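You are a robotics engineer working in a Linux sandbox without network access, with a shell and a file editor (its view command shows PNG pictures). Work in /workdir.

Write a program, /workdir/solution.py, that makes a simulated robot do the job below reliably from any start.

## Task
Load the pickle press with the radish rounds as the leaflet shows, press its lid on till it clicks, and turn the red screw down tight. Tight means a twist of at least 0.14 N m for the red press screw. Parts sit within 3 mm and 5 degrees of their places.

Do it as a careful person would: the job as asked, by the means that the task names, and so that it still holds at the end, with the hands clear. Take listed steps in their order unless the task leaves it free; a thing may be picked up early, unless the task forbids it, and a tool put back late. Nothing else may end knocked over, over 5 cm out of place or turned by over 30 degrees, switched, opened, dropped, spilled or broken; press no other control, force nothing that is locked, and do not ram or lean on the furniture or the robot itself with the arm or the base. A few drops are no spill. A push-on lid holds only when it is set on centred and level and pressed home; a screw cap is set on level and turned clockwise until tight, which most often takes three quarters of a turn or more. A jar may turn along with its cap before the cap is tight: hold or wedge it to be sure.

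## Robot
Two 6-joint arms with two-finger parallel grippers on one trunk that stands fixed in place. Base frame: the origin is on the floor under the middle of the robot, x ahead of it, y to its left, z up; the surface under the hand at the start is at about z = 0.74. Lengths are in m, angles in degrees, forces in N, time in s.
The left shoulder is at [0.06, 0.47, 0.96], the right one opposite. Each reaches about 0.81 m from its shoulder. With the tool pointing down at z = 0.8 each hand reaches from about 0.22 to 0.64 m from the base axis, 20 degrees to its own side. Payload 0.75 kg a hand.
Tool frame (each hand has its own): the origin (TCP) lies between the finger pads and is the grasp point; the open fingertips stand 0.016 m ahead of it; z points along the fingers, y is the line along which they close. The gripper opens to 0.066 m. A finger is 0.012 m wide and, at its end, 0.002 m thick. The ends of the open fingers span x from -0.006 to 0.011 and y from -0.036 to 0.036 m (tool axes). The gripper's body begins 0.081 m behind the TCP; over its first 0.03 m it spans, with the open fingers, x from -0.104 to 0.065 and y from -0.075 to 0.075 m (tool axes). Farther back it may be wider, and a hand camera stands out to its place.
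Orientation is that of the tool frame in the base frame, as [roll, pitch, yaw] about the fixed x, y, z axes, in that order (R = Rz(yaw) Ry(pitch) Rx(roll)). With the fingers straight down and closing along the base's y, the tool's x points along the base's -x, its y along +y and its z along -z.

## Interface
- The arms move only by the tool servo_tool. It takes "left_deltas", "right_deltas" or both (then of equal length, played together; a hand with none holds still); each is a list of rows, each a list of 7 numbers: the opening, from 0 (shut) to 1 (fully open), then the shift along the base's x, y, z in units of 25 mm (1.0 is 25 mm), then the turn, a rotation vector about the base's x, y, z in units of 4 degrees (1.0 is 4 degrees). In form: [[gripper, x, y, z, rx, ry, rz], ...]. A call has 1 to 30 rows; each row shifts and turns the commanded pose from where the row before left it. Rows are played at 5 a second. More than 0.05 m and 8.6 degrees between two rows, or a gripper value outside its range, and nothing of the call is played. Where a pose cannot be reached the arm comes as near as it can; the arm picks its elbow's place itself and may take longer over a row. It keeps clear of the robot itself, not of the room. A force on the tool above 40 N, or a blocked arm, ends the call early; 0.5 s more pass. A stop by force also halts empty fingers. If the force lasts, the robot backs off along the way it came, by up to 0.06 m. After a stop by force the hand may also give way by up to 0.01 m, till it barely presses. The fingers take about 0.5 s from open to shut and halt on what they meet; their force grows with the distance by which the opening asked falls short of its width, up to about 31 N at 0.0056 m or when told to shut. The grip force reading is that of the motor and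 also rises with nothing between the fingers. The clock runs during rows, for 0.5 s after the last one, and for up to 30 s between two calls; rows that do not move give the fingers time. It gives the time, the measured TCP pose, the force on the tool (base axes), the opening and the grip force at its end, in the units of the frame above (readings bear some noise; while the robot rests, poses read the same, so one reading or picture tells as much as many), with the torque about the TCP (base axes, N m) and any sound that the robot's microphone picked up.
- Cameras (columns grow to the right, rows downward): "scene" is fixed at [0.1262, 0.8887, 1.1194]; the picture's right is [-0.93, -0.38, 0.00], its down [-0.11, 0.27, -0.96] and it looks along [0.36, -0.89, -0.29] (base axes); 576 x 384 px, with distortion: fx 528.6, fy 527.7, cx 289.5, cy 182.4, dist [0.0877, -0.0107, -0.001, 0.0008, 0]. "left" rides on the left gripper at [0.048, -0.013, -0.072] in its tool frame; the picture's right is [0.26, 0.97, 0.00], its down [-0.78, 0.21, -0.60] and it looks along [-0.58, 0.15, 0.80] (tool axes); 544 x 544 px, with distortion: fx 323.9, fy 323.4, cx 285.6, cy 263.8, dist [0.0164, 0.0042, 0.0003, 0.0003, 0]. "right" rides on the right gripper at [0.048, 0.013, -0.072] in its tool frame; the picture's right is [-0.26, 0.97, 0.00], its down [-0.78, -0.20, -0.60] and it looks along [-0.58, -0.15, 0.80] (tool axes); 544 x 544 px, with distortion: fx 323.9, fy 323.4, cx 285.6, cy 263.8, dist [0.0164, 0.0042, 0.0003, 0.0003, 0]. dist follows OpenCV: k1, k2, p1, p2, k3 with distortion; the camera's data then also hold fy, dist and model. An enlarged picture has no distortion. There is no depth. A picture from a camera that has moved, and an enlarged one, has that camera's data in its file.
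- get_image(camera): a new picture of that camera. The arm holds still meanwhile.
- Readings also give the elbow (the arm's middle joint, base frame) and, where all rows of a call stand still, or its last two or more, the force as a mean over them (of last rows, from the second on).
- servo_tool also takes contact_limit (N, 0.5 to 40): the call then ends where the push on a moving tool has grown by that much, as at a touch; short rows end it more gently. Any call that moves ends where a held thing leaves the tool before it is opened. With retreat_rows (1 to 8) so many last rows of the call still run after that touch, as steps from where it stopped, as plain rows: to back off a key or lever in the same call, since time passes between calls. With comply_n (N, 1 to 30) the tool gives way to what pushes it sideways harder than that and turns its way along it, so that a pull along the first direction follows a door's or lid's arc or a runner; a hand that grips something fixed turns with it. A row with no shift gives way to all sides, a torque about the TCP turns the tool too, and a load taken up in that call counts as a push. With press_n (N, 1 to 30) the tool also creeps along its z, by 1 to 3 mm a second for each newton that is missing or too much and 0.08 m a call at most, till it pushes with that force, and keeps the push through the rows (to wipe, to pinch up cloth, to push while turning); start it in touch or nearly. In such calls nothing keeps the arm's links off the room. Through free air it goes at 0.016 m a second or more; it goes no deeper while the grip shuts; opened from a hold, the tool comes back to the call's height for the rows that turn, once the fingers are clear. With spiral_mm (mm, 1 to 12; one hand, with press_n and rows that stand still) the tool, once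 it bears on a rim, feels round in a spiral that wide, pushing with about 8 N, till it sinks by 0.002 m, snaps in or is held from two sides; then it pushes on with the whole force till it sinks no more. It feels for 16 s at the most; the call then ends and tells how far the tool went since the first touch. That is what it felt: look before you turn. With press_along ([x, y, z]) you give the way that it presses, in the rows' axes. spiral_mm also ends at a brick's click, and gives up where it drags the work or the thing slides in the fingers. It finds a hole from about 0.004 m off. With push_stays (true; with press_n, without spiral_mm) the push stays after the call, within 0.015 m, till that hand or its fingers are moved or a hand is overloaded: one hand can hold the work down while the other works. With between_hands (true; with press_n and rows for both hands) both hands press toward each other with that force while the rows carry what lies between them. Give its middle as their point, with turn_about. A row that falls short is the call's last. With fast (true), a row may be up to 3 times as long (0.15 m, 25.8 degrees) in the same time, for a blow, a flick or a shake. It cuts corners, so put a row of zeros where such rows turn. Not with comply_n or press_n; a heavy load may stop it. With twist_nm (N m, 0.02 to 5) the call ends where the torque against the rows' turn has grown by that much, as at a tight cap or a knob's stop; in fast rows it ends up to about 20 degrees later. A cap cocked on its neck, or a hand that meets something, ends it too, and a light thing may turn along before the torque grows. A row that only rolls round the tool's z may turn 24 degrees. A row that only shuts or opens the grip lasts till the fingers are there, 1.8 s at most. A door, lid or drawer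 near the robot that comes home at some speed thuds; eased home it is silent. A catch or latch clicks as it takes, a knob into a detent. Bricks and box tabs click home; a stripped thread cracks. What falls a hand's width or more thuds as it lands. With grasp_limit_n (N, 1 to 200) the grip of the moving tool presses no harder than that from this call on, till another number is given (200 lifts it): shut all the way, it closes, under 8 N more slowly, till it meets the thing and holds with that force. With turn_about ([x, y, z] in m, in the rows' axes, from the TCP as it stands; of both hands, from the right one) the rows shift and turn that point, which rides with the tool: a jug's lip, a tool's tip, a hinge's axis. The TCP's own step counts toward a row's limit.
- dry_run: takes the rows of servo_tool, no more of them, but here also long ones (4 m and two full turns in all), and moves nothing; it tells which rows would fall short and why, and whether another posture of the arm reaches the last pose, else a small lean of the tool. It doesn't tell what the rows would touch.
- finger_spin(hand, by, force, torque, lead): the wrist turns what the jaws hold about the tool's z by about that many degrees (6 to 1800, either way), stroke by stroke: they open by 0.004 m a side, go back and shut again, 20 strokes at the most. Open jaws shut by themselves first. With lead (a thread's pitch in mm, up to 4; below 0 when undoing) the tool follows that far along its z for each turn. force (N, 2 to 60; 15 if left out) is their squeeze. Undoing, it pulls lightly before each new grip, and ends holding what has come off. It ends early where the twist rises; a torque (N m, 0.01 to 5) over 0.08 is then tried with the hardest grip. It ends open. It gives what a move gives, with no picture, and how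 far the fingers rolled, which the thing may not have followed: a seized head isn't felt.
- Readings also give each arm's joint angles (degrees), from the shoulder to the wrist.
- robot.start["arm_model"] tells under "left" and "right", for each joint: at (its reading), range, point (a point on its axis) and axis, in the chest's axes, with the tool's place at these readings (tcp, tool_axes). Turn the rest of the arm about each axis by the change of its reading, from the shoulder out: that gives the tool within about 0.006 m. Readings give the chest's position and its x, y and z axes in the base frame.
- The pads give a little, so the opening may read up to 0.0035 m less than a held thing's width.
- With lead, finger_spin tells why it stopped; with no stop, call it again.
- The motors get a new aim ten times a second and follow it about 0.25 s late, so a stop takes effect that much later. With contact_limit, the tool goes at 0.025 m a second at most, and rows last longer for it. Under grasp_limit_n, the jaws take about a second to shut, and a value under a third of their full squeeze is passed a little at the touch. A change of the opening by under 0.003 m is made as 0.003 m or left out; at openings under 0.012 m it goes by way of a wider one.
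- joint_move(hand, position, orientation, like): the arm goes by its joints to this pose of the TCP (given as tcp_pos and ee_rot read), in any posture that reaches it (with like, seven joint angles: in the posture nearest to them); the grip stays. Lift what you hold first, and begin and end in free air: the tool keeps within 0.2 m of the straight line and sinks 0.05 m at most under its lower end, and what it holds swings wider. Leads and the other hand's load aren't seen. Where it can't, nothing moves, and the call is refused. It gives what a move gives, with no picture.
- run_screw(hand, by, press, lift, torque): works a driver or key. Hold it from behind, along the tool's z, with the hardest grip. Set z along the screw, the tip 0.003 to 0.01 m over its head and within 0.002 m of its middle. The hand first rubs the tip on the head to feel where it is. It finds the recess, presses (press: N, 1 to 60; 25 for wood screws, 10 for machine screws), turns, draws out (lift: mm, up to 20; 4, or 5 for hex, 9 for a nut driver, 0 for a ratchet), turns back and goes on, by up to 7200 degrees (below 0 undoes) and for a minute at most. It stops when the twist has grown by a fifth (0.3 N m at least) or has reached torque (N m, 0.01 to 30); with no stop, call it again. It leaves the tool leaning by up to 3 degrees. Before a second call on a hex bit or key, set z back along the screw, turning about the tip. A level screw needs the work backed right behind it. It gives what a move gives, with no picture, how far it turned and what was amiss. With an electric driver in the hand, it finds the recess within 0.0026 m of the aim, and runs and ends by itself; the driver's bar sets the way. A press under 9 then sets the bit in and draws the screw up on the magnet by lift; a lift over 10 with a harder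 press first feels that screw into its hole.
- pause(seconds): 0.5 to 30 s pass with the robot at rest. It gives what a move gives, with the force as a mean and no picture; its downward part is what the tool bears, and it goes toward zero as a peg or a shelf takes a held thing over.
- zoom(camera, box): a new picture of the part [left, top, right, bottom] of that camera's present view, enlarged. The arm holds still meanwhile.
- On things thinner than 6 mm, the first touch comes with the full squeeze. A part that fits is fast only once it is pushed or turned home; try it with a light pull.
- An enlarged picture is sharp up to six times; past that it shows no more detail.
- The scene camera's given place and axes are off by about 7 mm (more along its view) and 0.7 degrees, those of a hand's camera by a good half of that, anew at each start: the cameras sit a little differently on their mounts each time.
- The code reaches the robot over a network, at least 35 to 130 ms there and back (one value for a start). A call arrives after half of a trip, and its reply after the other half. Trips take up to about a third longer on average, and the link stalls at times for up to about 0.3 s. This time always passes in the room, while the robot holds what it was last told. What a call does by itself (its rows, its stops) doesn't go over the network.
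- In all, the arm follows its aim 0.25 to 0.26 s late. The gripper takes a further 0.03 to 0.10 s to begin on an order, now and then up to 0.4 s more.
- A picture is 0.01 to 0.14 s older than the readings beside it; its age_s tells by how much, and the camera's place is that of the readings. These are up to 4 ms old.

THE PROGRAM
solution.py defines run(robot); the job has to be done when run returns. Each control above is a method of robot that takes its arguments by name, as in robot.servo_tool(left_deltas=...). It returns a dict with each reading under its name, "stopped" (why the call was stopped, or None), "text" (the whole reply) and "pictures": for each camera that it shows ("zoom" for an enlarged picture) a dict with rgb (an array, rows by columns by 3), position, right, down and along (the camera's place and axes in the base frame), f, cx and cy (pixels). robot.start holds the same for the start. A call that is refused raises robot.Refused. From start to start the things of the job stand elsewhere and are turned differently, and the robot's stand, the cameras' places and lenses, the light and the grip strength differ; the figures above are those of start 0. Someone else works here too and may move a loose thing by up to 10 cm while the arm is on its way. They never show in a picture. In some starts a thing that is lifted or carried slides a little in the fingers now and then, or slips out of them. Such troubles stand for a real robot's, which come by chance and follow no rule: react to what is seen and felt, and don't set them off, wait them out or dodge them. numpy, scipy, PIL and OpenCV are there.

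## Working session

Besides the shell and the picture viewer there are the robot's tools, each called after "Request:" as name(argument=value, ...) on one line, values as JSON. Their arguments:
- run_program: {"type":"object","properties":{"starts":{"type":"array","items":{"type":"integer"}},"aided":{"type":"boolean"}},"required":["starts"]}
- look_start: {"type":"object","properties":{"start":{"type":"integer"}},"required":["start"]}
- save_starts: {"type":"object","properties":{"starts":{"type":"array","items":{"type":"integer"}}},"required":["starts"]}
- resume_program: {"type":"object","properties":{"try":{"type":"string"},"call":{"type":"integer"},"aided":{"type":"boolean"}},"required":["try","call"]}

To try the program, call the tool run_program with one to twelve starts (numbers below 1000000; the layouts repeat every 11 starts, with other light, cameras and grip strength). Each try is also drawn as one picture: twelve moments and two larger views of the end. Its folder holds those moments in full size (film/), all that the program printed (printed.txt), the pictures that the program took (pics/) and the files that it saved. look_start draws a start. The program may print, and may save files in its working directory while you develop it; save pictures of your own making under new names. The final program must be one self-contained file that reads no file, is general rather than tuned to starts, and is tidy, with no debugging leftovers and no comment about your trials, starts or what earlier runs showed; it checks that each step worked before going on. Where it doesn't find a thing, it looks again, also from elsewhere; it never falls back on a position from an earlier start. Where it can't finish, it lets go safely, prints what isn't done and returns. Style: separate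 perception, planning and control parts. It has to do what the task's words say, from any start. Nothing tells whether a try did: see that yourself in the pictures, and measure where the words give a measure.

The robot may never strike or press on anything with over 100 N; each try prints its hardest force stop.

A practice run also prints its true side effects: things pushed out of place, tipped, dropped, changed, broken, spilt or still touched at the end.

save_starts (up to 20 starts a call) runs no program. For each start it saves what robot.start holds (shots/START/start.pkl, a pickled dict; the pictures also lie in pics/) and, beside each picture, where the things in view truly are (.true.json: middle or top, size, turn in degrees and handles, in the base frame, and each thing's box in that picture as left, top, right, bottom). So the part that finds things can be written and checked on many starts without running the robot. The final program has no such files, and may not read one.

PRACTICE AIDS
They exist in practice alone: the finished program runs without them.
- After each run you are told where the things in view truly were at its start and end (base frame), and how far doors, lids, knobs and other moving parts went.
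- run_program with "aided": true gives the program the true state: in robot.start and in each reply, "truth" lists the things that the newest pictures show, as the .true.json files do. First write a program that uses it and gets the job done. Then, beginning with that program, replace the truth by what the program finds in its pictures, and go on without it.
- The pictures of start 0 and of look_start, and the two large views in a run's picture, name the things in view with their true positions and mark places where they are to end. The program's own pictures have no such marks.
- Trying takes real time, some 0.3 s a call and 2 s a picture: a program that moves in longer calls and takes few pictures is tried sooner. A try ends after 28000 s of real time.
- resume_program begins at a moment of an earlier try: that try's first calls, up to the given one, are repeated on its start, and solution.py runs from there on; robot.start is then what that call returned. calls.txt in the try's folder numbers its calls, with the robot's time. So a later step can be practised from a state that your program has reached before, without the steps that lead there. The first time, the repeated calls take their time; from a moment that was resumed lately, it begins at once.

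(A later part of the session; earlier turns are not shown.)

View /workdir/tmp/m.png

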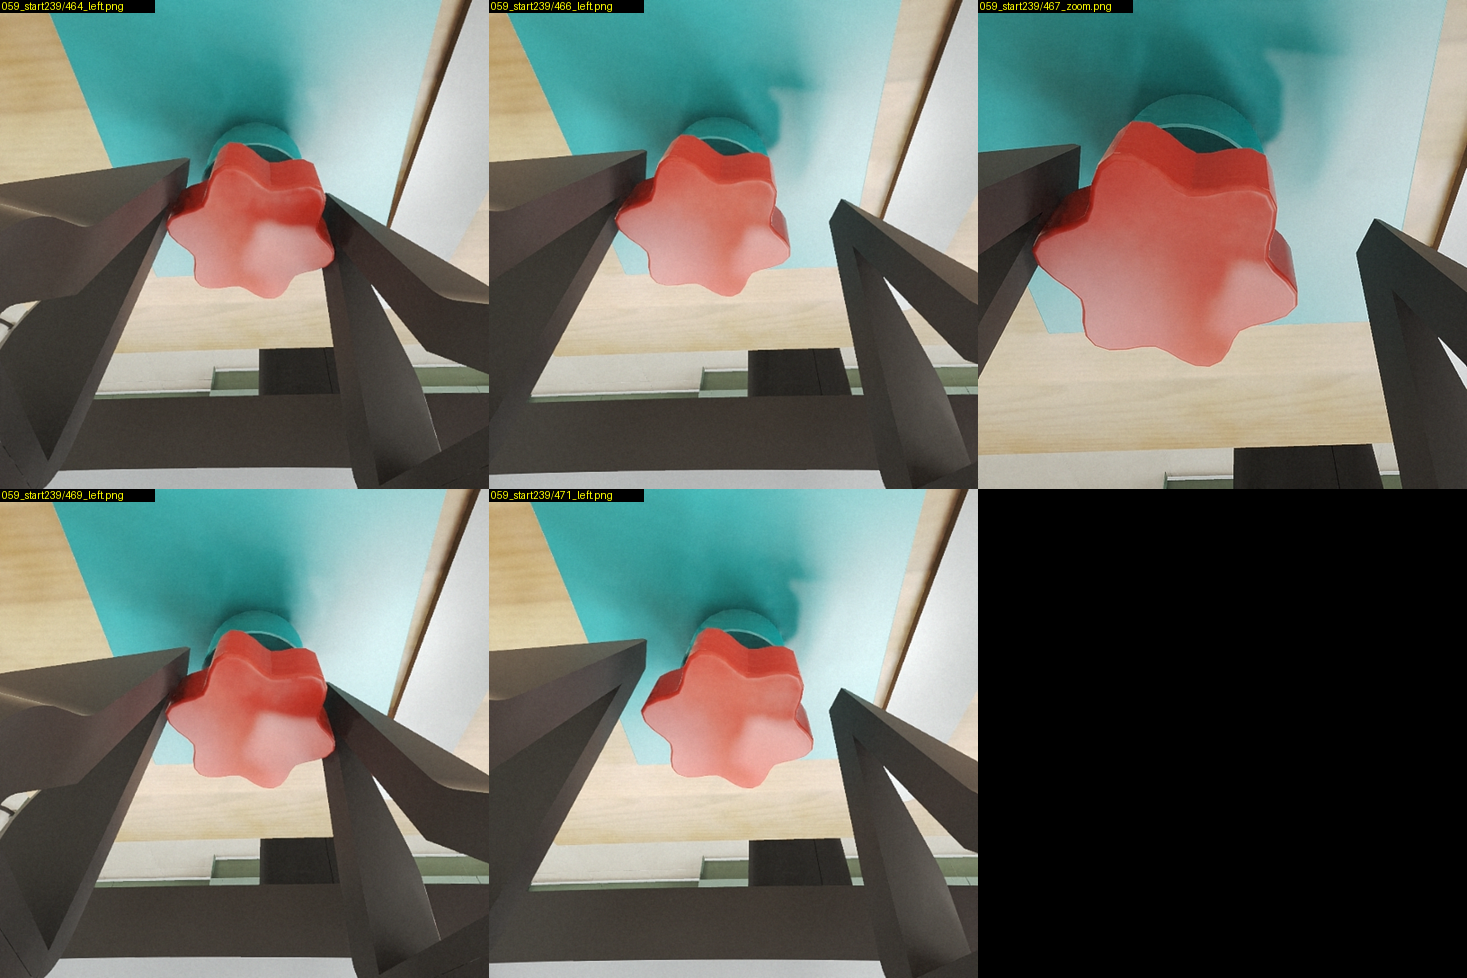

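```bash
cd /workdir && ls && wc -l src/*.py && cat dev/mk.py && cat dev/full.py
```

```text
cases
dev
pics
runs
shots
solution.py
src
start0
surveys
tmp
    33 src/0_head.py
   163 src/a_geometry.py
   185 src/b_models.py
   235 src/c_vision.py
   115 src/d_search.py
   127 src/e_world.py
   206 src/ee_eyes.py
   365 src/f_plan.py
   204 src/g_arm.py
   258 src/h_job.py
   385 src/i_steps.py
  2276 total
# usage: mk.py dev/eN.py [run_folder mark]  -> solution.py
import sys,glob,pickle,base64,zlib
src=[open(f).read().rstrip('\n')+'\n' for f in sorted(glob.glob('/workdir/src/*.py'))]
s='\n\n'.join(src)
if len(sys.argv)>1:
    blob=None
    if len(sys.argv)>3:
        m=pickle.load(open(sys.argv[2]+'/marks.pkl','rb'))[sys.argv[3]]; blob=base64.b64encode(zlib.compress(m)).decode(); print('resume at call',pickle.loads(m)['n'])
    s=s.replace('\ndef run(robot):','\ndef real_run(robot):')+'\n'+open('/workdir/dev/logged.py').read()+f'\nBLOB={blob!r}\n'+open(sys.argv[1]).read()
compile(s,'solution.py','exec')
open('/workdir/solution.py','w').write(s)
import builtins as _bi
def print(*a): P('PRINT',*a); _bi.print(str(a[0])[:60])
def _wrap(cls,name,after=None,before=None):
    f=getattr(cls,name)
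    def g(self,*a,**k):
        if before: before(self,*a,**k)
        r=f(self,*a,**k)
        if after: after(self,r,*a,**k)
        return r
    setattr(cls,name,g)
def _n(): return f'[{_R[0].n}]'
_wrap(Worker,'take',before=lambda s,n,t:P(_n(),'TAKE',n,'%.1f'%t.cost,t.hand,t.grip.kind,'head',round(heading_of(t.grasp)/DEG),'vert',round(np.arccos(-(s.world.frame(n)@t.grasp)[2,2])/DEG),'stop' if t.stop is not None else ''),
      after=lambda s,r,n,t:P(_n(),'  took',s.arms[t.hand].width,U(s.world.frame(t.hand,n),t.grasp)))
for _m in('relocate','relocate_tub','drag','put_down','survey','let_go'): _wrap(Worker if hasattr(Worker,_m) else Job,_m,before=lambda s,*a,_m=_m:P(_n(),_m.upper(),*[x for x in a if isinstance(x,str)][:1]))
_wrap(Arm,'reached',after=lambda arm,r,t,sl:P(_n(),'  follows',r,U(arm.pose,t)))
_wrap(Job,'rests',after=lambda s,r,n,seat,*a:P(_n(),'  rests',r,U(s.world.frame(n,'tub'),seat)))
_wrap(Worker,'inspect',after=lambda s,r,h,names:P(_n(),'  inspect',r,[U(s.world.frame(n,'tub')) for n in names]))
_wrap(Arm,'roll',after=lambda s,r,a,st,**k:k and P(_n(),'  roll',round(a/DEG),round(s.angles[5]/DEG),r,s.reply[s.hand+'_wrist_torque'][2],s.reply[s.hand+'_force'],'z %.1f'%(s.world.frame('screw','tub')[2,3]/MM),'tub',U(s.world.frame('tub'))[[0,1,5]]))
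_wrap(Arm,'bear_down',after=lambda s,r,t,f:f and P(_n(),'  bear',f,r,s.reply[s.hand+'_force'],U(s.pose,t)[:3]))
_wrap(Job,'stroke',after=lambda s,r,arm,lean,far:P(_n(),'  stroke',np.round(lean/MM,1),round(r,2),round(arm.angles[5]/DEG),arm.twist))
_wrap(Arm,'roll',after=lambda s,r,a,st,**k:st<2*DEG and P('      step %.1f %.2f'%(s.angles[5]/DEG,s.twist)))
_wrap(Job,'repeat',before=lambda s,step,n,*a:_R[0].mark(s,f'{step.__name__} {n}'))
_st={}
def _rel(s,hand,name,grip,parent):
    if 'radish' in name and parent: w=s.world; _st[name]=(w.frame(name,'tub'),w.frame(hand,'tub'),hand)
def _ins(s,r,hand,names):
    n=names[0]
    if n in _st:
        T,H,hand=_st.pop(n); F=s.world.frame(n,'tub'); rack=s.world.frame('rack','tub')[:2,3]; q=np.sign(F[:2,3])*0.028+rack/2
        lean=tilt_of(T); d=unit(T[:2,2]); u=unit(H[:2,1]); u*=np.sign(u@d); v=unit(H[:2,0]-u*(u@H[:2,0])); mid=carry(T,[0,0,0.012])
        low=carry(T,ring(circle(19.2),0)*MM)[:,2].min()-LEVELS['radish']
        P('RAD',hand,' '.join('%.1f'%x for x in [lean/DEG,np.arcsin(d@v)/DEG,np.arcsin(H[:2,2]@v)/DEG,low/MM,*[a@b/MM for a in(mid[:2]-q,F[:2,3]-q) for b in(u,v)],np.sign(v@q),np.linalg.norm(rack)/MM]),r[n])
_wrap(Worker,'release',before=_rel); _wrap(Worker,'inspect',after=_ins)
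def resume(R,first):
    Worker.losses=collections.Counter()
    job=R.restore(Job,BLOB); [vars(a).setdefault('idling',[0.15]) for a in job.arms.values()]; steps=job.steps()[first:]
    try:
        for t,f in steps: f()
    finally: P('END',R.n)
    job.let_go()
    for h in HANDS: job.park(h)
def experiment(R):
    try: real_run(R)
    finally: P('END',R.n)
_wrap(Worker,'look',after=lambda s,r,*a,**k:_R[0].log[-1].update(est={n:(s.world.frame(n),s.world.parent[n]) for n in s.world.parts()},seen=r))
_wrap(Job,'seize_knob',after=lambda s,r,h,w:P(_n(),'  SEIZE wanted',np.round(w/MM,1),'got',np.round(r/MM,1),'line',np.round(s.arms[h].pose[:2,1],2)))
_wrap(View,'fingers',after=lambda s,r:P(_n(),'FINGERS',s.hand,'%.2f %.2f'%(r.share,r.clarity),U(r.T,s.world.frame(s.hand,s.camera))))
```

```bash
cd /workdir && cat src/i_steps.py
```

```text
# ----------------------------------------------------------------------------
# Control, part 3: the steps of the job
# ----------------------------------------------------------------------------
class Job(Worker):
    """The leaflet's steps, each with its check."""
    DROP, LANDED = 5 * MM, sigmas((2.5, 2.5, 0.5), (1, 1, 0.1))
    FUNNELS = {"rack": (8 * DEG, -1.3 * MM), "plate": (8 * DEG, -0.3 * MM),
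               "lid": (4 * DEG, -1.3 * MM)}
    # Twists (N m): the most while the screw runs free, the least that counts, and the aim.
    FREE_TWIST, FIRM_TWIST, TIGHT_TWIST = 0.12, 0.2, 0.32
    # The fingers close on the knob slowly (N), since a jerk of the tub shifts the rounds in it.
    GENTLY = (2, 6, 200)

    def steps(self):
        return [("find the parts", self.prepare),
                ("put the rack in", lambda: self.repeat(self.insert, "rack")),
                ("lay the radish rounds on it", self.load_rounds),
                ("put the plate on them", lambda: self.repeat(self.cover_rounds, "plate")),
                ("see that the screw stays in reach", lambda: self.repeat(self.lay_out, "screw")),
                ("set the lid on", lambda: self.repeat(self.insert, "lid")),
                ("press the lid on", lambda: self.repeat(self.press_lid, "lid")),
                ("stand the screw in the lid", lambda: self.repeat(self.stand_screw, "screw")),
                ("turn the screw tight", lambda: self.repeat(self.tighten, "screw"))]

    def prepare(self):
        for hand in HANDS:
            self.calibrate(hand)
        self.survey()
        self.planner.clutter = self.eyes.clutter()

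    def repeat(self, step, name, *arguments):
        """Try a step; after a setback, let go, find the part again and try anew."""
        for _ in range(6):
            try:
                return step(name, *arguments)
            except Setback as setback:
                print(f"{setback}; trying again")
                self.recover(name)
        raise Unfinished(f"too much went wrong with the {name}")

    def recover(self, name):
        for _ in range(3):
            try:
                self.let_go()
                if name not in self.world.value:
                    self.survey(self.HEAPED)
                elif self.world.parent[name] is None:
                    self.relocate(name)
                return
            except Setback as setback:
                print(f"{setback}; trying again")

    def insert(self, name):
        """Lower one of the square parts into the tub's mouth."""
        world = self.world
        turn = yaw_of(world.frame(name, "tub"))
        goal = pose(LEVELS[name] * UP, rz(turn - wrap(turn, np.pi / 2)))
        transfer = self.fetch(name, goal)
        hand, arm = transfer.hand, self.arms[transfer.hand]
        seat = self.seat(name, transfer, goal)

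        def way():
            tub = world.frame("tub")
            poses = funnel(tub @ seat, tub, arm.chain.bearing(tub[:3, 3]), *self.FUNNELS[name])
            return [T @ world.frame(hand, name) for T in poses]

        for _ in range(3):
            self.hover(hand, lambda: raised(way()[0], 0.025))
            self.watch(hand, ["tub", name])
            arm.glide(way()[0])
            self.watch(hand, ["tub", name])
            self.look(hand, [name, "tub"])
            arm.glide(way()[1], step=3 * MM, free=False)
            arm.glide(*way()[2:5], step=2 * MM, free=False)
            if arm.reached(way()[4], 4 * MM):
                arm.glide(way()[5], step=3 * MM, free=False)
                world.loosen(name, sigmas(1, 2))
                self.look(hand, [name])
                if self.rests(name, seat, 3.5 * MM, 3 * DEG):
                    break
            arm.glide(raised(arm.pose, 0.02), free=False)
        else:
            raise Setback(f"the {name} doesn't go into the tub")
        self.release(hand, name, transfer.grip, "tub")
        world.set(name, seat, sigmas((0.3, 0.3, 1) if name == "lid" else 1, 1), "tub")
        world.loosen("tub", self.PUSHED / 2)
        if self.inspect(hand, [name])[name] is False or not self.rests(name, seat, 3 * MM, 3 * DEG):
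            world.attach(name, None)
            raise Setback(f"the {name} doesn't lie level in the tub")

    def rests(self, name, seat, slack, tilt):
        """Whether the part is level and as deep in the tub as its seat."""
        T = self.world.frame(name, "tub")
        return abs(T[2, 3] - seat[2, 3]) < slack and tilt_of(T) < tilt

    def place_of(self, quarter):
        """A round's place in the tub; it goes half by the rack, which has a little play there."""
        return pose([*(quarter + 0.5 * self.world.value["rack"][:2, 3]), LEVELS["radish"]])

    def free_quarters(self, name=None):
        """The quarters that hold no round, or only the named one."""
        taken = [self.world.frame(part, "tub")[:2, 3] for part in RADISHES
                 if part != name and self.world.parent[part] == "tub"]
        return [q for q in QUARTERS if all(np.linalg.norm(q - t) > 20 * MM for t in taken)]

    def load_rounds(self):
        world, rounds = self.world, list(RADISHES)
        while rounds:
            quarters = self.free_quarters()
            index, quarter = self.planner.next_round(rounds, [
                world.frame("tub") @ raised(self.place_of(q), self.DROP) for q in quarters])
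            self.repeat(self.lay_round, rounds.pop(index), quarters[quarter])

    def cover_rounds(self, name):
        """Put the plate on the rounds, once all four are seen to be in place."""
        world = self.world
        if np.abs(world.frame(name, "tub")[:2, 3]).max() < INSIDE + 30 * MM:
            self.set_aside(name, self.planner.transfer(name, self.planner.arriving(
                name, raised(world.frame("tub"), LEVELS[name])), straight=False))
        for part in RADISHES:
            world.loosen(part, sigmas((1.5, 1.5, 0), 0))
        for part, seen in self.inspect(None, RADISHES).items():
            if not (seen and self.in_place(part, 1.7 * MM)):
                self.repeat(self.lay_round, part, self.quarter_of(part))
        self.insert(name)

    def lay_round(self, name, quarter):
        """Bring a round to the quarter, unless it is down in the tub, and straighten it there."""
        world = self.world
        if world.parent[name] is None and self.fallen_in(name):
            world.attach(name, "tub")
        elif world.parent[name] is None:
            self.bring_round(name, raised(self.place_of(quarter), self.DROP))
            world.set(name, self.place_of(quarter), self.LANDED, "tub")
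        for slack in np.linspace(1.2, 2.4, 7) * MM:
            if not self.inspect(None, [name])[name]:
                world.attach(name, None)
                raise Setback(f"the {name} doesn't lie flat in its quarter")
            if self.in_place(name, slack):
                return
            place = self.place_of(self.quarter_of(name))
            flat = self.rests(name, place, 3 * MM, 6 * DEG)
            self.drag(name, place)
            if not flat:
                world.set(name, place, self.LANDED, "tub")
        raise Setback(f"the {name} is still off its place")

    def bring_round(self, name, goal):
        world, transfer = self.world, self.fetch(name, goal)
        hand, arm = transfer.hand, self.arms[transfer.hand]

        def tool(height):
            return raised(world.frame("tub") @ seat @ world.frame(hand, name), height)

        seat = self.seat(name, transfer, goal)
        self.hover(hand, lambda: tool(0.07))
        seat = self.seat(name, transfer, goal)
        arm.glide(tool(0.05), tool(0.022))
        self.look(hand)
        arm.glide(tool(0.012), tool(0.0), step=3 * MM)
        world.loosen(name, sigmas(0.7, 2))
        self.look(hand)
        arm.settle(tool(0.0), across=0.8 * MM)
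        self.release(hand, name, transfer.grip, "tub")

    def fallen_in(self, name):
        """Whether a round lies in the tub, where the fingers can't get round it."""
        T = self.world.frame(name, "tub")
        if np.abs(T[:2, 3]).max() > INSIDE or self.world.upset(name):
            return False
        return T[2, 3] < 25 * MM or self.planner.taking(
            name, GRIPS["radish"], self.world.frame(name)).min() > 8

    def quarter_of(self, name):
        """The free quarter that a round in the tub lies in, or leans into."""
        T = self.world.frame(name, "tub")
        toward = T[:2, 3] + 30 * MM * T[:2, 2]
        return min(self.free_quarters(name), key=lambda quarter: np.linalg.norm(quarter - toward))

    def in_place(self, name, slack):
        """Whether a round lies flat and that near to its place."""
        place = self.place_of(self.quarter_of(name))
        miss = np.linalg.norm(offset(self.world.frame(name, "tub"), place)[:2])
        return miss < slack and self.rests(name, place, 3 * MM, 6 * DEG)

    def drag(self, name, place):
        """Slide a round to its place, with the fingertips resting on its top.

        The hand's aim leads it more and more, until the round is seen to follow.
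        """
        world, width = self.world, 14 * MM
        inward = world.frame("tub")[:3, :2] @ unit(-place[:2, 3]) @ world.frame(name)[:3, :2]
        hand, tool = self.planner.pointing(
            carry(world.frame(name), np.r_[5 * inward, 22] * MM), width, name)
        arm, tool = self.arms[hand], inverse(world.frame("tub")) @ tool
        arm.opening = width
        self.hover(hand, lambda: raised(world.frame("tub") @ tool, 0.05))
        arm.glide(raised(world.frame("tub") @ tool, 0.005))
        arm.glide(world.frame("tub") @ tool, free=False)
        arm.bear_down(arm.pose, 4.0)
        aim, touch = arm.pose, world.frame(hand, name)
        for _ in range(20):
            world.loosen(name, sigmas((1.5, 1.5, 0), 0))
            self.look(hand)
            miss = offset(world.frame("tub") @ place, world.frame(name))[:2]
            slip = offset(world.frame(hand, name), touch)[:2]
            if np.linalg.norm(miss) < 0.7 * MM or np.linalg.norm(slip) > 8 * MM:
                break
            here = arm.pose
            lead = max(offset(aim, here)[:2] @ unit(miss), 0) + 0.6 * min(np.hypot(*miss), 3 * MM)
            aim = shifted(here, min(lead, 7 * MM) * unit(miss))
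            arm.glide(aim, free=False)
            world.value[name] = shifted(
                world.value[name], offset(arm.pose, here)[:2] @ world.frame("tub")[:2, :2])
        arm.bear_down(arm.pose, 0.0)
        arm.glide(raised(arm.pose, 0.05))
        world.loosen(name, sigmas((1.5, 1.5, 0), 0))

    def lay_out(self, name):
        transfer = self.planner.early_transfer()
        if transfer:
            self.set_aside(name, transfer)

    def press_lid(self, name):
        """Press beside the lid's boss with both fingertips, harder and harder, till it clicks."""
        world, width = self.world, 52 * MM
        hand, tool = self.planner.pointing(carry(world.frame(name), 11.9 * MM * UP), width, name)
        arm, tool = self.arms[hand], inverse(world.frame("tub")) @ tool
        arm.opening = width
        self.hover(hand, lambda: raised(world.frame("tub") @ tool, 0.035))
        tool = world.frame("tub") @ tool
        arm.settle(raised(tool, 0.003))
        arm.heard = None
        for force in range(12, 45, 4):
            if arm.bear_down(tool, force) or arm.heard:
                break
        clicked = arm.heard
        arm.bear_down(tool, 0.0)
        arm.glide(raised(tool, 0.04))
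        if not clicked:
            raise Setback("the lid didn't click")

    def screw_pose(self, height):
        return pose([*self.world.frame("lid", "tub")[:2, 3], height])

    def stand_screw(self, name):
        """Set the screw into the lid's hole, where it stands on its thread."""
        world, goal = self.world, self.screw_pose(LEVELS[name])
        transfer = self.fetch(name, goal)
        hand, arm = transfer.hand, self.arms[transfer.hand]

        def tool(height):
            return raised(world.frame("tub") @ seat @ world.frame(hand, name), height)

        for _ in range(3):
            seat = self.seat(name, transfer, goal)
            self.hover(hand, lambda: tool(0.053))
            seat = self.seat(name, transfer, self.screw_pose(LEVELS[name]))
            arm.glide(tool(0.032))
            self.watch(hand, [name, "lid"])
            self.look(hand)
            arm.settle(tool(0.031))
            arm.glide(tool(0.012), step=2 * MM, free=False)
            if arm.reached(tool(0.012), 10 * MM):
                arm.glide(tool(0.001), step=3 * MM, free=False)
                world.loosen(name, sigmas(1, 3))
                self.look(hand, [name])
                if self.rests(name, seat, 5 * MM, 6 * DEG):
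                    break
            arm.glide(raised(arm.pose, 0.03), free=False)
        else:
            raise Setback("the screw doesn't go into the lid")
        self.release(hand, name, transfer.grip, "tub")
        world.set(name, self.screw_pose(LEVELS[name]) @ pose(rotation=rz(yaw_of(
            world.frame(name, "tub")))), sigmas((0.4, 0.4, 1), (0.7, 0.7, 6)), "tub")
        if not self.inspect(hand, [name])[name]:
            world.attach(name, None)
            raise Setback("the screw doesn't stand in the lid")

    def tighten(self, name):
        """Turn the screw down stroke by stroke, looking at it and at the lid after each.

        It is tight when it resists and is seen to be home. If it seems a little
        short of that, it has to resist again in a new grip.
        """
        world = self.world
        hand = self.planner.turning_hand()
        if hand is None:
            raise Unfinished("no hand can turn the screw")
        arm, resisted, pushed = self.arms[hand], 0, np.zeros(2)

        def to_go():
            return world.frame(name, "lid")[2, 3] - SCREW_HOME

        arm.opening = Gripper.OPEN
        self.hover(hand, lambda: raised(self.planner.knob_grasp(hand), 0.025))
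        stand = world.frame("tub")
        for _ in range(16):
            pushed += self.seize_knob(hand, -pushed)
            start, back = arm.angles[5], offset(stand, world.frame("tub"))[:2]
            twist = self.stroke(arm, min(0.5 * np.hypot(*back), 4 * MM) * unit(back),
                                far=to_go() > 1.9 * MM)
            resisted = resisted + 1 if twist > self.FIRM_TWIST else 0
            turned = arm.angles[5] - start
            arm.bear_down(arm.pose, 0.0)
            arm.open(Gripper.OPEN)
            world.value[name] = world.value[name] @ pose(-turned / 2 / np.pi * PITCH * UP,
                                                         rz(-turned))
            world.loosen(name, sigmas((0, 0, 0.5), (0, 0, 5)))
            world.loosen("tub", sigmas((2, 2, 0), (0, 0, 3)))
            arm.glide(raised(arm.pose, 0.012))
            arm.roll(-(arm.angles[5] + 130 * DEG), 7.5 * DEG)
            if not all(self.look(hand, ["lid", name], loose=name).values()):
                raise Setback("the screw or the lid is not where it was")
            if resisted and to_go() < min(resisted, 3) * 0.5 * MM:
                return
        raise Unfinished("the screw doesn't get tight")

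    def seize_knob(self, hand, wanted):
        """Shut the fingers on the knob, and tell how far that has pushed the tub.

        The rounds lag behind a tub that is pushed, so the grip is set off to
        the side that undoes earlier pushes.
        """
        world, arm = self.world, self.arms[hand]
        arm.glide(raised(self.planner.knob_grasp(hand), 0.002))
        self.look(hand)
        tool, before = self.planner.knob_grasp(hand), world.frame("tub")
        line = tool[:2, 1]
        arm.settle(shifted(tool, np.clip(0.8 * wanted @ line, -2 * MM, 2 * MM) * line),
                   across=1.3 * MM, upright=2.2 * MM, closing=0.5 * MM)
        for force in self.GENTLY:
            arm.shut(force)
        if abs(arm.width - 45 * MM) > 4 * MM:
            raise Setback("the fingers didn't close on the screw's knob")
        world.loosen("tub", sigmas((2, 2, 0), (0, 0, 1)))
        self.look(hand, ["lid"])
        return offset(world.frame("tub"), before)[:2]

    def stroke(self, arm, lean, far):
        """Turn the gripped knob, briskly while it runs free and far from home, else by steps.

        Bearing down on the knob keeps the tub from turning along, but the
        fingers slide off if the push nears their squeeze. The push leans by a
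        step against the tub's creeping. Tells the twist with which the knob
        resisted in the end: none if the wrist's stroke ran out.
        """
        push, pace, twists = 0.65 * arm.squeeze, (7 if far else 2.5) * DEG, [0.0]

        def going():
            return (arm.width > arm.gripped - 1.5 * MM and arm.angles[5] < 150 * DEG
                    and twists[-1] < self.TIGHT_TWIST)

        while going() and len(twists) < 36:
            arm.bear_down(shifted(arm.pose, lean), push)
            for _ in range(4):
                if going():
                    more = min(self.TIGHT_TWIST + 0.07 - arm.twist, 0.28)
                    arm.roll(more / arm.ROLL_STIFFNESS, DEG)
                    if far and len(twists) <= 4:
                        arm.idling.append(arm.torque)
                    twists.append(arm.twist if going() else 0.0)
            while going() and len(twists) < 16 and arm.twist < self.FREE_TWIST:
                if arm.roll(min(155 * DEG - arm.angles[5], 14 * pace), pace, twist_nm=0.1):
                    break
        return max(twists[-4:]) if arm.angles[5] < 150 * DEG else 0.0


def run(robot):
    job = Job(robot)
    steps = job.steps()
    try:
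        while steps:
            steps[0][1]()
            steps.pop(0)
    except (Unfinished, Setback, robot.Refused) as trouble:
        print(f"Stopped: {trouble}. Not done: {'; '.join(title for title, _ in steps)}.")
    else:
        print("The press is loaded, its lid has clicked and the screw is tight.")
    try:
        job.let_go()
        for hand in HANDS:
            job.park(hand)
    except (Unfinished, Setback, robot.Refused) as trouble:
        print(f"The hands may not be clear: {trouble}.")
```

```bash
cd /workdir && cat src/0_head.py src/h_job.py src/g_arm.py
```

```text
"""Load the pickle press, press its lid on and turn the red screw down tight.

The order is the leaflet's: drain rack, four radish rounds, pressure plate,
lid, screw. The file has four parts:

  models      the shapes of the parts, of the gripper and of the arms
  perception  shapes are fitted to the edges in the hand cameras' pictures; a
              Kalman filter turns the fits into the poses of the parts and
              into the errors of the arms' readings
  planning    grasps, viewpoints and paths that are in reach and in free air
  control     the arms' soft joints, and the steps of the job with their checks

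Lengths are in metres and angles in radians; poses are 4 x 4 matrices.
"""
import collections
import functools
import itertools

import cv2
import numpy as np
from scipy import ndimage
from scipy.spatial import cKDTree
from scipy.spatial.transform import Rotation


class Setback(Exception):
    """A step went wrong in a way that another try may mend."""


class Unfinished(Exception):
    """The job can't go on."""


# ----------------------------------------------------------------------------
# Control, part 2: looking, taking and setting down
# ----------------------------------------------------------------------------
class Worker:
    """The two arms and their cameras, with the skills that every step needs."""
    BACKDROPS = [(0.39, 0.42, 45), (0.49, 0.44, 57), (0.27, 0.42, 30), (0.42, 0.30, 48)]
    SURVEY = [(0.24, 0.17), (0.36, 0.06), (0.46, 0.17)]
    WIDER_SURVEY = [(0.22, 0.02), (0.24, 0.31), (0.38, 0.31), (0.52, 0.31), (0.38, 0.17)]
    PARTS = ("lid", "plate", "rack", "tub", *RADISHES, "screw")
    HEAPED = np.array([0, 12, 28, 43, 58, 71]) * MM
    SIDES = np.array([(18, 0), (28, 45), (28, -45)]) * DEG
    SLID, PUSHED = sigmas(4, 8), sigmas((5, 5, 0), (0, 0, 4))

    def __init__(self, robot):
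        self.world = World({hand: Chain(robot.start["arm_model"][hand],
                                        robot.start["chest position"]) for hand in HANDS})
        self.arms = {hand: Arm(robot, self.world, hand) for hand in HANDS}
        self.eyes = Eyes(robot, self.world)
        self.planner = Planner(self.world)
        self.losses = collections.Counter()

    def overhead(self, hand, x, y, tilt=0.0):
        """A pose high over the table, y to the hand's own side."""
        side = np.sign(self.world.chains[hand].shoulder[1])
        return tool_pose([x, side * y, TABLE + 0.27], 0.0, tilt)

    def travel(self, hand, target):
        arm = self.arms[hand]
        path = self.planner.route(hand, arm.angles, target)
        if self.planner.gap(hand, path) < ARM_ROOM:
            self.park(other(hand))
        arm.follow(path)

    def park(self, hand):
        arm = self.arms[hand]
        arm.follow(self.planner.route(hand, arm.angles, self.overhead(hand, 0.27, 0.42, 30 * DEG)))

    def look(self, hand, names=None, around=None, loose=None):
        """Take a picture and track the parts in it; tell which were seen, missed or hidden.

        A held part may have slid a little, and so may the loose one.
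        """
        view = self.eyes.view(hand, around)
        return {name: view.retrack(name, self.SLID)
                if name == loose or self.world.parent[name] in HANDS else view.track(name)
                for name in names or self.world.uncovered()}

    def calibrate(self, hand):
        """Learn how the camera sits on the hand, from the fingers against a clear background."""
        self.arms[hand].opening, sights = 30 * MM, []
        for x, y, tilt in self.BACKDROPS:
            self.travel(hand, self.overhead(hand, x, y, tilt * DEG))
            view = self.eyes.view(hand)
            sights.append((view.fingers(), view))
            if sights[-1][0].clarity > 0.86:
                break
        fit, view = max(sights, key=lambda sight: sight[0].clarity)
        if fit.share < 0.6:
            raise Unfinished(f"the {hand} camera doesn't show its fingers")
        view.accept(hand, fit)
        self.arms[hand].opening = Gripper.OPEN
        self.park(hand)

    def missing(self):
        return [name for name in self.PARTS if name not in self.world.value]

    def search(self, hand, target, levels=(0.0,)):
        """Look from there, and search the picture for the parts that are missing."""
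        self.arms[hand].opening = Gripper.OPEN
        self.travel(hand, target)
        view = self.eyes.view(hand)
        for name in self.world.uncovered():
            view.track(name)
        for _, group in itertools.groupby(self.missing(), kind_of):
            for name in group:
                if not view.find(name, levels):
                    break

    def survey(self, levels=(0.0,)):
        """Look over the table until every part has been found."""
        free = [hand for hand in HANDS if not self.world.held(hand)]
        for places in (self.SURVEY, self.WIDER_SURVEY):
            for hand, place in itertools.product(free, places):
                if self.missing() or places is self.SURVEY and len(levels) == 1:
                    self.search(hand, self.overhead(hand, *place), levels)
        if self.missing():
            raise Unfinished(f"can't find the {', '.join(self.missing())}")

    def nearest_free(self, point):
        return sorted((hand for hand in HANDS if not self.world.held(hand)),
                      key=lambda hand: np.linalg.norm(point - self.world.chains[hand].shoulder))

    def relocate(self, name):
        """Find a part again: near its old place first, then anywhere, also on top of others.

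        Each time that a part is lost, it is looked at from another side.
        """
        places = np.r_[self.world.frame(name)[:2, 3], TABLE], self.world.frame("tub")[:3, 3]
        side = self.SIDES[self.losses[name] % len(self.SIDES)]
        self.losses[name] += 1
        self.world.forget(name)
        for place, distance in zip(places, (0.33, 0.25)):
            for hand in self.nearest_free(place):
                self.search(hand, self.planner.viewpoint(hand, place, distance, *side), self.HEAPED)
                if not self.missing():
                    return
        self.survey(self.HEAPED)

    def relocate_tub(self):
        """Find the tub again, by its lid once that is on; what it holds has gone with it."""
        world, before = self.world, self.world.frame("tub")
        inside = {name: world.value[name] for name in world.parts() if world.parent[name] == "tub"}
        sign, level = ("lid", LEVELS["lid"]) if "lid" in inside else ("tub", 0.0)
        world.forget("tub")
        for hand, slant in itertools.product(self.nearest_free(before[:3, 3]), (18, 35, 5)):
            self.arms[hand].opening = Gripper.OPEN
            self.travel(hand, self.planner.viewpoint(hand, before[:3, 3], 0.36, slant * DEG))
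            if self.eyes.view(hand).find(sign, [level]):
                found = world.frame(sign)
                turn = wrap(yaw_of(found) - yaw_of(before), np.pi / 2)
                world.set("tub", pose([*found[:2, 3], TABLE], rz(turn) @ before[:3, :3]),
                          sigmas((2, 2, 0.15), (0.08, 0.08, 1)))
                for name, T in inside.items():
                    world.set(name, T, sigmas(0.7, 0.7), "tub")
                self.look(hand)
                return
        raise Unfinished("can't find the tub any more")

    def watch(self, hand, names):
        """Let the other hand's camera see the tub and what is done there."""
        arm = self.arms[other(hand)]
        post = self.planner.lookout(arm.hand, carry(self.world.frame("tub"), RIM * UP))
        if np.linalg.norm(offset(post, arm.pose)[:3]) > 0.02:
            arm.opening = Gripper.OPEN
            arm.follow(self.planner.route(arm.hand, arm.angles, post))
        return self.look(arm.hand, names, around=names[0])

    def hover(self, hand, target):
        """Go to a pose over the tub, and make sure that the tub is there; target tells the pose."""
        world = self.world
        sign = "lid" if world.lidded() else "tub"
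        for _ in range(3):
            self.travel(hand, target())
            world.loosen("tub", sigmas((1, 1, 0), (0, 0, 0.7)))
            if world.held(hand):
                world.loosen(world.held(hand), sigmas(0.7, 1.5))
            if self.look(hand)[sign] or self.watch(hand, [sign])[sign]:
                return
            world.loosen("tub", self.PUSHED)
            if not self.watch(hand, [sign])[sign]:
                self.park(hand)
                self.relocate_tub()
        raise Unfinished("the tub doesn't stay in sight")

    def inspect(self, hand, names):
        """Look into the tub from above, with the nearer hand if none is named."""
        hand = hand or self.nearest_free(self.world.frame("tub")[:3, 3])[0]
        self.arms[hand].opening = Gripper.OPEN
        self.hover(hand, lambda: self.planner.viewpoint(
            hand, carry(self.world.frame("tub"), 0.03 * UP), 0.22, 15 * DEG))
        return self.look(hand, names)

    def grip(self, name, transfer):
        """Come down on a part, looking at it twice, and shut the fingers."""
        world, hand, grip = self.world, transfer.hand, transfer.grip
        arm = self.arms[hand]

        def target():
            return world.frame(name) @ transfer.grasp

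        arm.opening = min((grip.width + 14) * MM, Gripper.OPEN)
        self.travel(hand, raised(target(), 0.05))
        world.loosen(name, sigmas((1.5, 1.5, 0), (0, 0, 0 if name in RADISHES else 1.5)))
        if not self.look(hand, loose=name)[name]:
            raise Setback(f"the {name} is not where it was")
        arm.glide(raised(target(), 0.03), raised(target(), 0.008))
        if self.look(hand, [name], loose=name)[name] is False:
            raise Setback(f"the {name} is not between the fingers")
        arm.settle(target(), across=1.5 * MM)
        if arm.reached(target(), 4 * MM):
            arm.shut(grip.force)
        if arm.opening or abs(arm.width / MM - grip.width + 1.5) > 1.5 + 0.15 * grip.width:
            raise Setback(f"the fingers couldn't close on the {name}")

    def take(self, name, transfer):
        """Grip a part and lift it."""
        world, hand, grip = self.world, transfer.hand, transfer.grip
        arm = self.arms[hand]
        if not np.isfinite(transfer.cost):
            raise Setback(f"no hand can bring the {name} to its place")
        try:
            self.grip(name, transfer)
        except Setback:
            self.planner.blocked.append(world.frame(name) @ transfer.grasp)
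            raise
        if grip.kind in ("rack", "plate", "lid") and world.frame(name)[2, 3] < TABLE + 2 * MM:
            self.planner.vacant.append(world.frame(name)[:2, 3])
        world.attach(name, hand)
        world.loosen(name, sigmas(1.5, 3))
        arm.glide(raised(arm.pose, 0.04))
        self.look(hand, [name])

    def release(self, hand, name, grip, parent):
        arm = self.arms[hand]
        self.world.attach(name, parent)
        arm.open(arm.gripped + (1.3 + 2 * grip.gap) * MM)
        arm.glide(raised(arm.pose, 0.06))

    def put_down(self, hand, grip, stop=None):
        """Set the held part down at a stop on its way."""
        world, arm, name = self.world, self.arms[hand], self.world.held(hand)
        seat = self.planner.rest(hand, name, grip, stop)
        self.travel(hand, raised(seat @ world.frame(hand, name), 0.03))
        self.look(hand)
        seat = self.planner.rest(hand, name, grip, seat if name == "screw" else stop)
        tool = seat @ world.frame(hand, name)
        if np.linalg.norm(offset(raised(tool, 0.03), arm.pose)[:3]) > 0.01:
            self.travel(hand, raised(tool, 0.03))
        arm.glide(raised(tool, 0.008), tool, free=False)
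        self.release(hand, name, grip, None)
        world.loosen(name, sigmas(2, 4))
        if not self.look(hand, [name], loose=name)[name]:
            self.relocate(name)

    def set_aside(self, name, transfer):
        self.take(name, transfer)
        self.put_down(transfer.hand, transfer.grip, transfer.stop)

    def fetch(self, name, goal):
        """Get the part into a hand, in a grip that suits its goal in the tub."""
        for _ in range(5):
            transfer = self.planner.transfer(
                name, self.planner.arriving(name, self.world.frame("tub") @ goal))
            if transfer.stop is None:
                self.take(name, transfer)
                return transfer
            self.set_aside(name, transfer)
        raise Unfinished(f"the {name} doesn't come to lie so that it can be taken")

    def seat(self, name, transfer, goal):
        """The held part's pose in the tub that suits its grip."""
        tub = self.world.frame("tub")
        cost, seat = self.planner.seat(transfer.hand, name, transfer.grip, tub @ goal)
        if not np.isfinite(cost):
            raise Setback(f"the {name} sits badly in the fingers")
        return inverse(tub) @ seat

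    def let_go(self):
        """Put down what the hands hold, open them and lift them clear."""
        for hand, arm in self.arms.items():
            name = self.world.held(hand)
            if arm.push:
                arm.bear_down(arm.pose, 0.0)
            if name:
                self.put_down(hand, GRIPS[kind_of(name)]._replace(width=arm.width / MM + 1.5))
            elif arm.pose[2, 3] < TABLE + 0.14:
                arm.open(max(arm.width + 6 * MM, arm.opening))
                arm.glide(raised(arm.pose, 0.06), free=False)
# ----------------------------------------------------------------------------
# Control, part 1: an arm with soft joints
# ----------------------------------------------------------------------------
class Arm:
    """Drives one arm so that its true joints follow a path.

    The joints droop under the arm's weight, and friction holds each until the
    command leads it by a dead band. So the command is kept ahead by both, and is
    taken back to the band's middle after a move, where the joints don't creep.
    A small Kalman filter learns where the robot's own command lies (six values),
    how it wanders (three) and how wide the bands are (six).
    """
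    ROW = np.array([25 * MM] * 3 + [4 * DEG] * 3)
    DROOP = np.array([0, 1.37, 1.05, 6.0, 5.5, 0]) * DEG
    LOADED_BANDS = np.array([0, 0.68, 0, 0, 0, 0]) * DEG
    SCATTER = np.array([0.06, 0.09, 0.13, 0.12, 0.14, 0.16]) * DEG
    WANDER = 0.7 * MM
    LINK_WEIGHT = 5.0
    ROLL_STIFFNESS = 13.0

    def __init__(self, robot, world, hand):
        self.robot, self.world, self.hand = robot, world, hand
        self.chain = world.chains[hand]
        self.bands, self.wander = np.array([0.28, 0.13, 0.47, 0.11, 0.1, 0.3]) * DEG, np.zeros(3)
        self.covariance = np.diag(np.r_[np.zeros(6), np.full(3, self.WANDER),
                                        np.full(6, 0.08 * DEG)] ** 2)
        self.read(robot.start)
        self.opening, self.gripped, self.heard = self.width, 0.0, None
        self.idling = [0.15]
        self.lose_command()

    def read(self, reply):
        self.reply = reply
        self.width = self.world.width[self.hand] = reply[f"{self.hand}_width"]
        self.world.moved(self.hand, self.chain.solve(stated_pose(reply, self.hand)))

    @property
    def readings(self):
        return self.world.angles[self.hand]

    @property
    def angles(self):
        """The joints' true angles, as far as they are known."""
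        return self.readings + self.world.error(self.hand)

    @property
    def pose(self):
        return self.world.frame(self.hand)

    @property
    def torque(self):
        """The wrist's torque as read, clockwise from above."""
        return self.reply[f"{self.hand}_wrist_torque"][2]

    @property
    def twist(self):
        """The torque beyond the wrist's friction, which is what it reads when idling."""
        return self.torque - np.median(self.idling)

    @property
    def squeeze(self):
        return self.reply[f"{self.hand}_grip_force"]

    def command_for(self, q, ways=0):
        """The command that rests the readings at q after the joints went those ways (-1 to 1)."""
        torques = self.chain.torques(q)
        if self.push:
            torques = torques + self.push / self.LINK_WEIGHT * self.chain.slopes(q)[2]
        return q - self.DROOP * torques + ways * (self.bands + self.LOADED_BANDS * np.abs(torques))

    def lose_command(self):
        """The robot has set its own command; guess it, and learn it anew from the next moves."""
        self.push = 0.0
        self.command = self.command_for(self.readings)
        self.covariance[:6], self.covariance[:, :6] = 0, 0
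        self.covariance[:6, :6] = np.diag(sigmas(4, 0.5) ** 2)

    def shift_command(self, step):
        self.command = self.chain.solve(nudged(self.chain.forward(self.command), step))

    def fade(self, distance):
        """The farther the tool goes, the less of the command's wander is left."""
        kept = np.exp(-distance / (40 * MM))
        self.shift_command(np.r_[(kept - 1) * self.wander, np.zeros(3)])
        self.wander = kept * self.wander
        self.covariance[6:9] *= kept
        self.covariance[:, 6:9] *= kept
        self.covariance[6:9, 6:9] += (1 - kept ** 2) * self.WANDER ** 2 * np.eye(3)

    def learn(self, start, goal, ways):
        """Joints that slid in free air, or failed to, show the command's place and their band."""
        slid = np.maximum((self.readings - start) * ways, (goal - self.readings) * ways) > 0.3 * DEG
        joints = np.linalg.inv(self.chain.slopes(goal))
        slopes = np.c_[joints, joints[:, :3], -np.diag(ways)][slid]
        expected = slopes @ self.covariance @ slopes.T + np.diag(self.SCATTER[slid] ** 2)
        gain = self.covariance @ slopes.T @ np.linalg.inv(expected)
        limit = 3 * np.sqrt(np.diag(expected))
        step = gain @ np.clip((self.readings - goal)[slid], -limit, limit)
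        self.covariance -= gain @ slopes @ self.covariance
        self.shift_command(step[:6] + np.r_[step[6:9], np.zeros(3)])
        self.wander, self.bands = self.wander + step[6:9], self.bands + step[9:]

    def rows_to(self, command):
        """The rows that take the command there; a single one, unless it would be too long."""
        size = offset(self.chain.forward(command), self.chain.forward(self.command)) / self.ROW
        count = 1 + int(np.linalg.norm(size.reshape(2, 3), axis=1).max() / 1.9)
        self.command = command
        return [[min(self.opening / Gripper.OPEN, 1.0), *(size / count).tolist()]] * count

    def still(self, count):
        return self.rows_to(self.command) * count

    def play(self, rows, **options):
        """Play rows; tell why the robot stopped short, if it did."""
        for first in range(0, len(rows), 30):
            self.read(self.robot.servo_tool(
                **{f"{self.hand}_deltas": rows[first:first + 30]}, **options))
            self.heard = self.heard or self.reply.get("heard")
            stopped = self.reply["stopped"] or next(
                (remark for remark in self.reply if "out of reach" in remark), None)
            if stopped:
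                if self.world.held(self.hand):
                    self.read(self.robot.pause(seconds=1.5))
                self.lose_command()
                self.check_load()
                return stopped
        self.check_load()
        return None

    def check_load(self):
        name = self.world.held(self.hand)
        if name and self.width < 0.65 * self.gripped:
            self.world.attach(name, None)
            raise Setback(f"the {name} slipped out of the fingers")

    def follow(self, path, free=True, **options):
        """Follow a path of true joint angles, through free air or into touch."""
        path = np.array(path) - self.world.error(self.hand)
        rows, start, ways = [], self.readings, np.zeros(6)
        self.fade(np.linalg.norm(offset(self.chain.forward(path[-1]),
                                        self.chain.forward(start))[:3]))
        goal = turned = start
        for q in path:
            going = np.abs(q - goal) > np.where(np.sign(q - goal) == ways, 0, 0.12 * DEG)
            turned = np.where(going & (np.sign(q - goal) != ways), goal, turned)
            ways, goal = np.where(going, np.sign(q - goal), ways), np.where(going, q, goal)
            rows += self.rows_to(self.command_for(goal, ways))
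        stopped = self.play(rows + self.still(2) + self.rows_to(self.command_for(goal)), **options)
        if free and stopped:
            raise Setback(f"the {self.hand} arm was stopped: {stopped}")
        if free:
            self.learn(turned, goal, ways)
        return stopped

    def glide(self, *poses, step=6 * MM, **options):
        """Go slowly along straight lines through the poses."""
        corners = [self.angles] + [self.chain.solve(T) for T in poses]
        return self.follow([q for a, b in zip(corners, corners[1:])
                            for q in path_between(self.chain, a, b, step, 2.5 * DEG)], **options)

    def reached(self, target, slack):
        """Whether the hand has come down to the target."""
        return offset(self.pose, target)[2] < slack

    def settle(self, target, across=1.1 * MM, upright=1.4 * MM, closing=np.inf):
        """Go to the target, and try again while the miss is too large; more will do as tries go by.

        The limits are for the level miss, the upright one and that along the fingers' closing line.
        """
        for leeway in 1 + np.linspace(0, 1, 12) ** 2:
            miss = offset(self.pose, target)[:3] / leeway
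            if (np.linalg.norm(miss[:2]) < across and abs(miss[2]) < upright
                    and abs(miss @ target[:3, 1]) < closing):
                break
            self.glide(target)

    def bear_down(self, target, force):
        """Push straight down with that force on what the tool touches at the target."""
        q, rows = self.chain.solve(target) - self.world.error(self.hand), []
        steps = 2 + int(abs(force - self.push) / 4)
        for self.push in np.linspace(self.push, force, steps)[1:]:
            rows += self.rows_to(self.command_for(q))
        return self.play(rows + self.still(3))

    def open(self, width, rows=3):
        """Set the fingers' gap, in so many even steps."""
        steps = []
        for self.opening in np.linspace(self.width, min(width, Gripper.OPEN), rows + 1)[1:]:
            steps += self.still(1)
        self.play(steps + self.still(1))

    def shut(self, force):
        self.opening = 0.0
        self.play(self.still(3), grasp_limit_n=force)
        self.gripped = self.width

    def roll(self, angle, step, **options):
        """Turn the wrist alone, so far a row; a positive angle is clockwise from above."""
        count = int(np.ceil(abs(angle) / step))
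        stopped = self.play([row for _ in range(count) for row in self.rows_to(
            self.command + np.r_[np.zeros(5), angle / count])] + self.still(2), **options)
        if options:
            self.covariance[:3, :3] += (0.7 * MM) ** 2 * np.eye(3)
        return stopped
```

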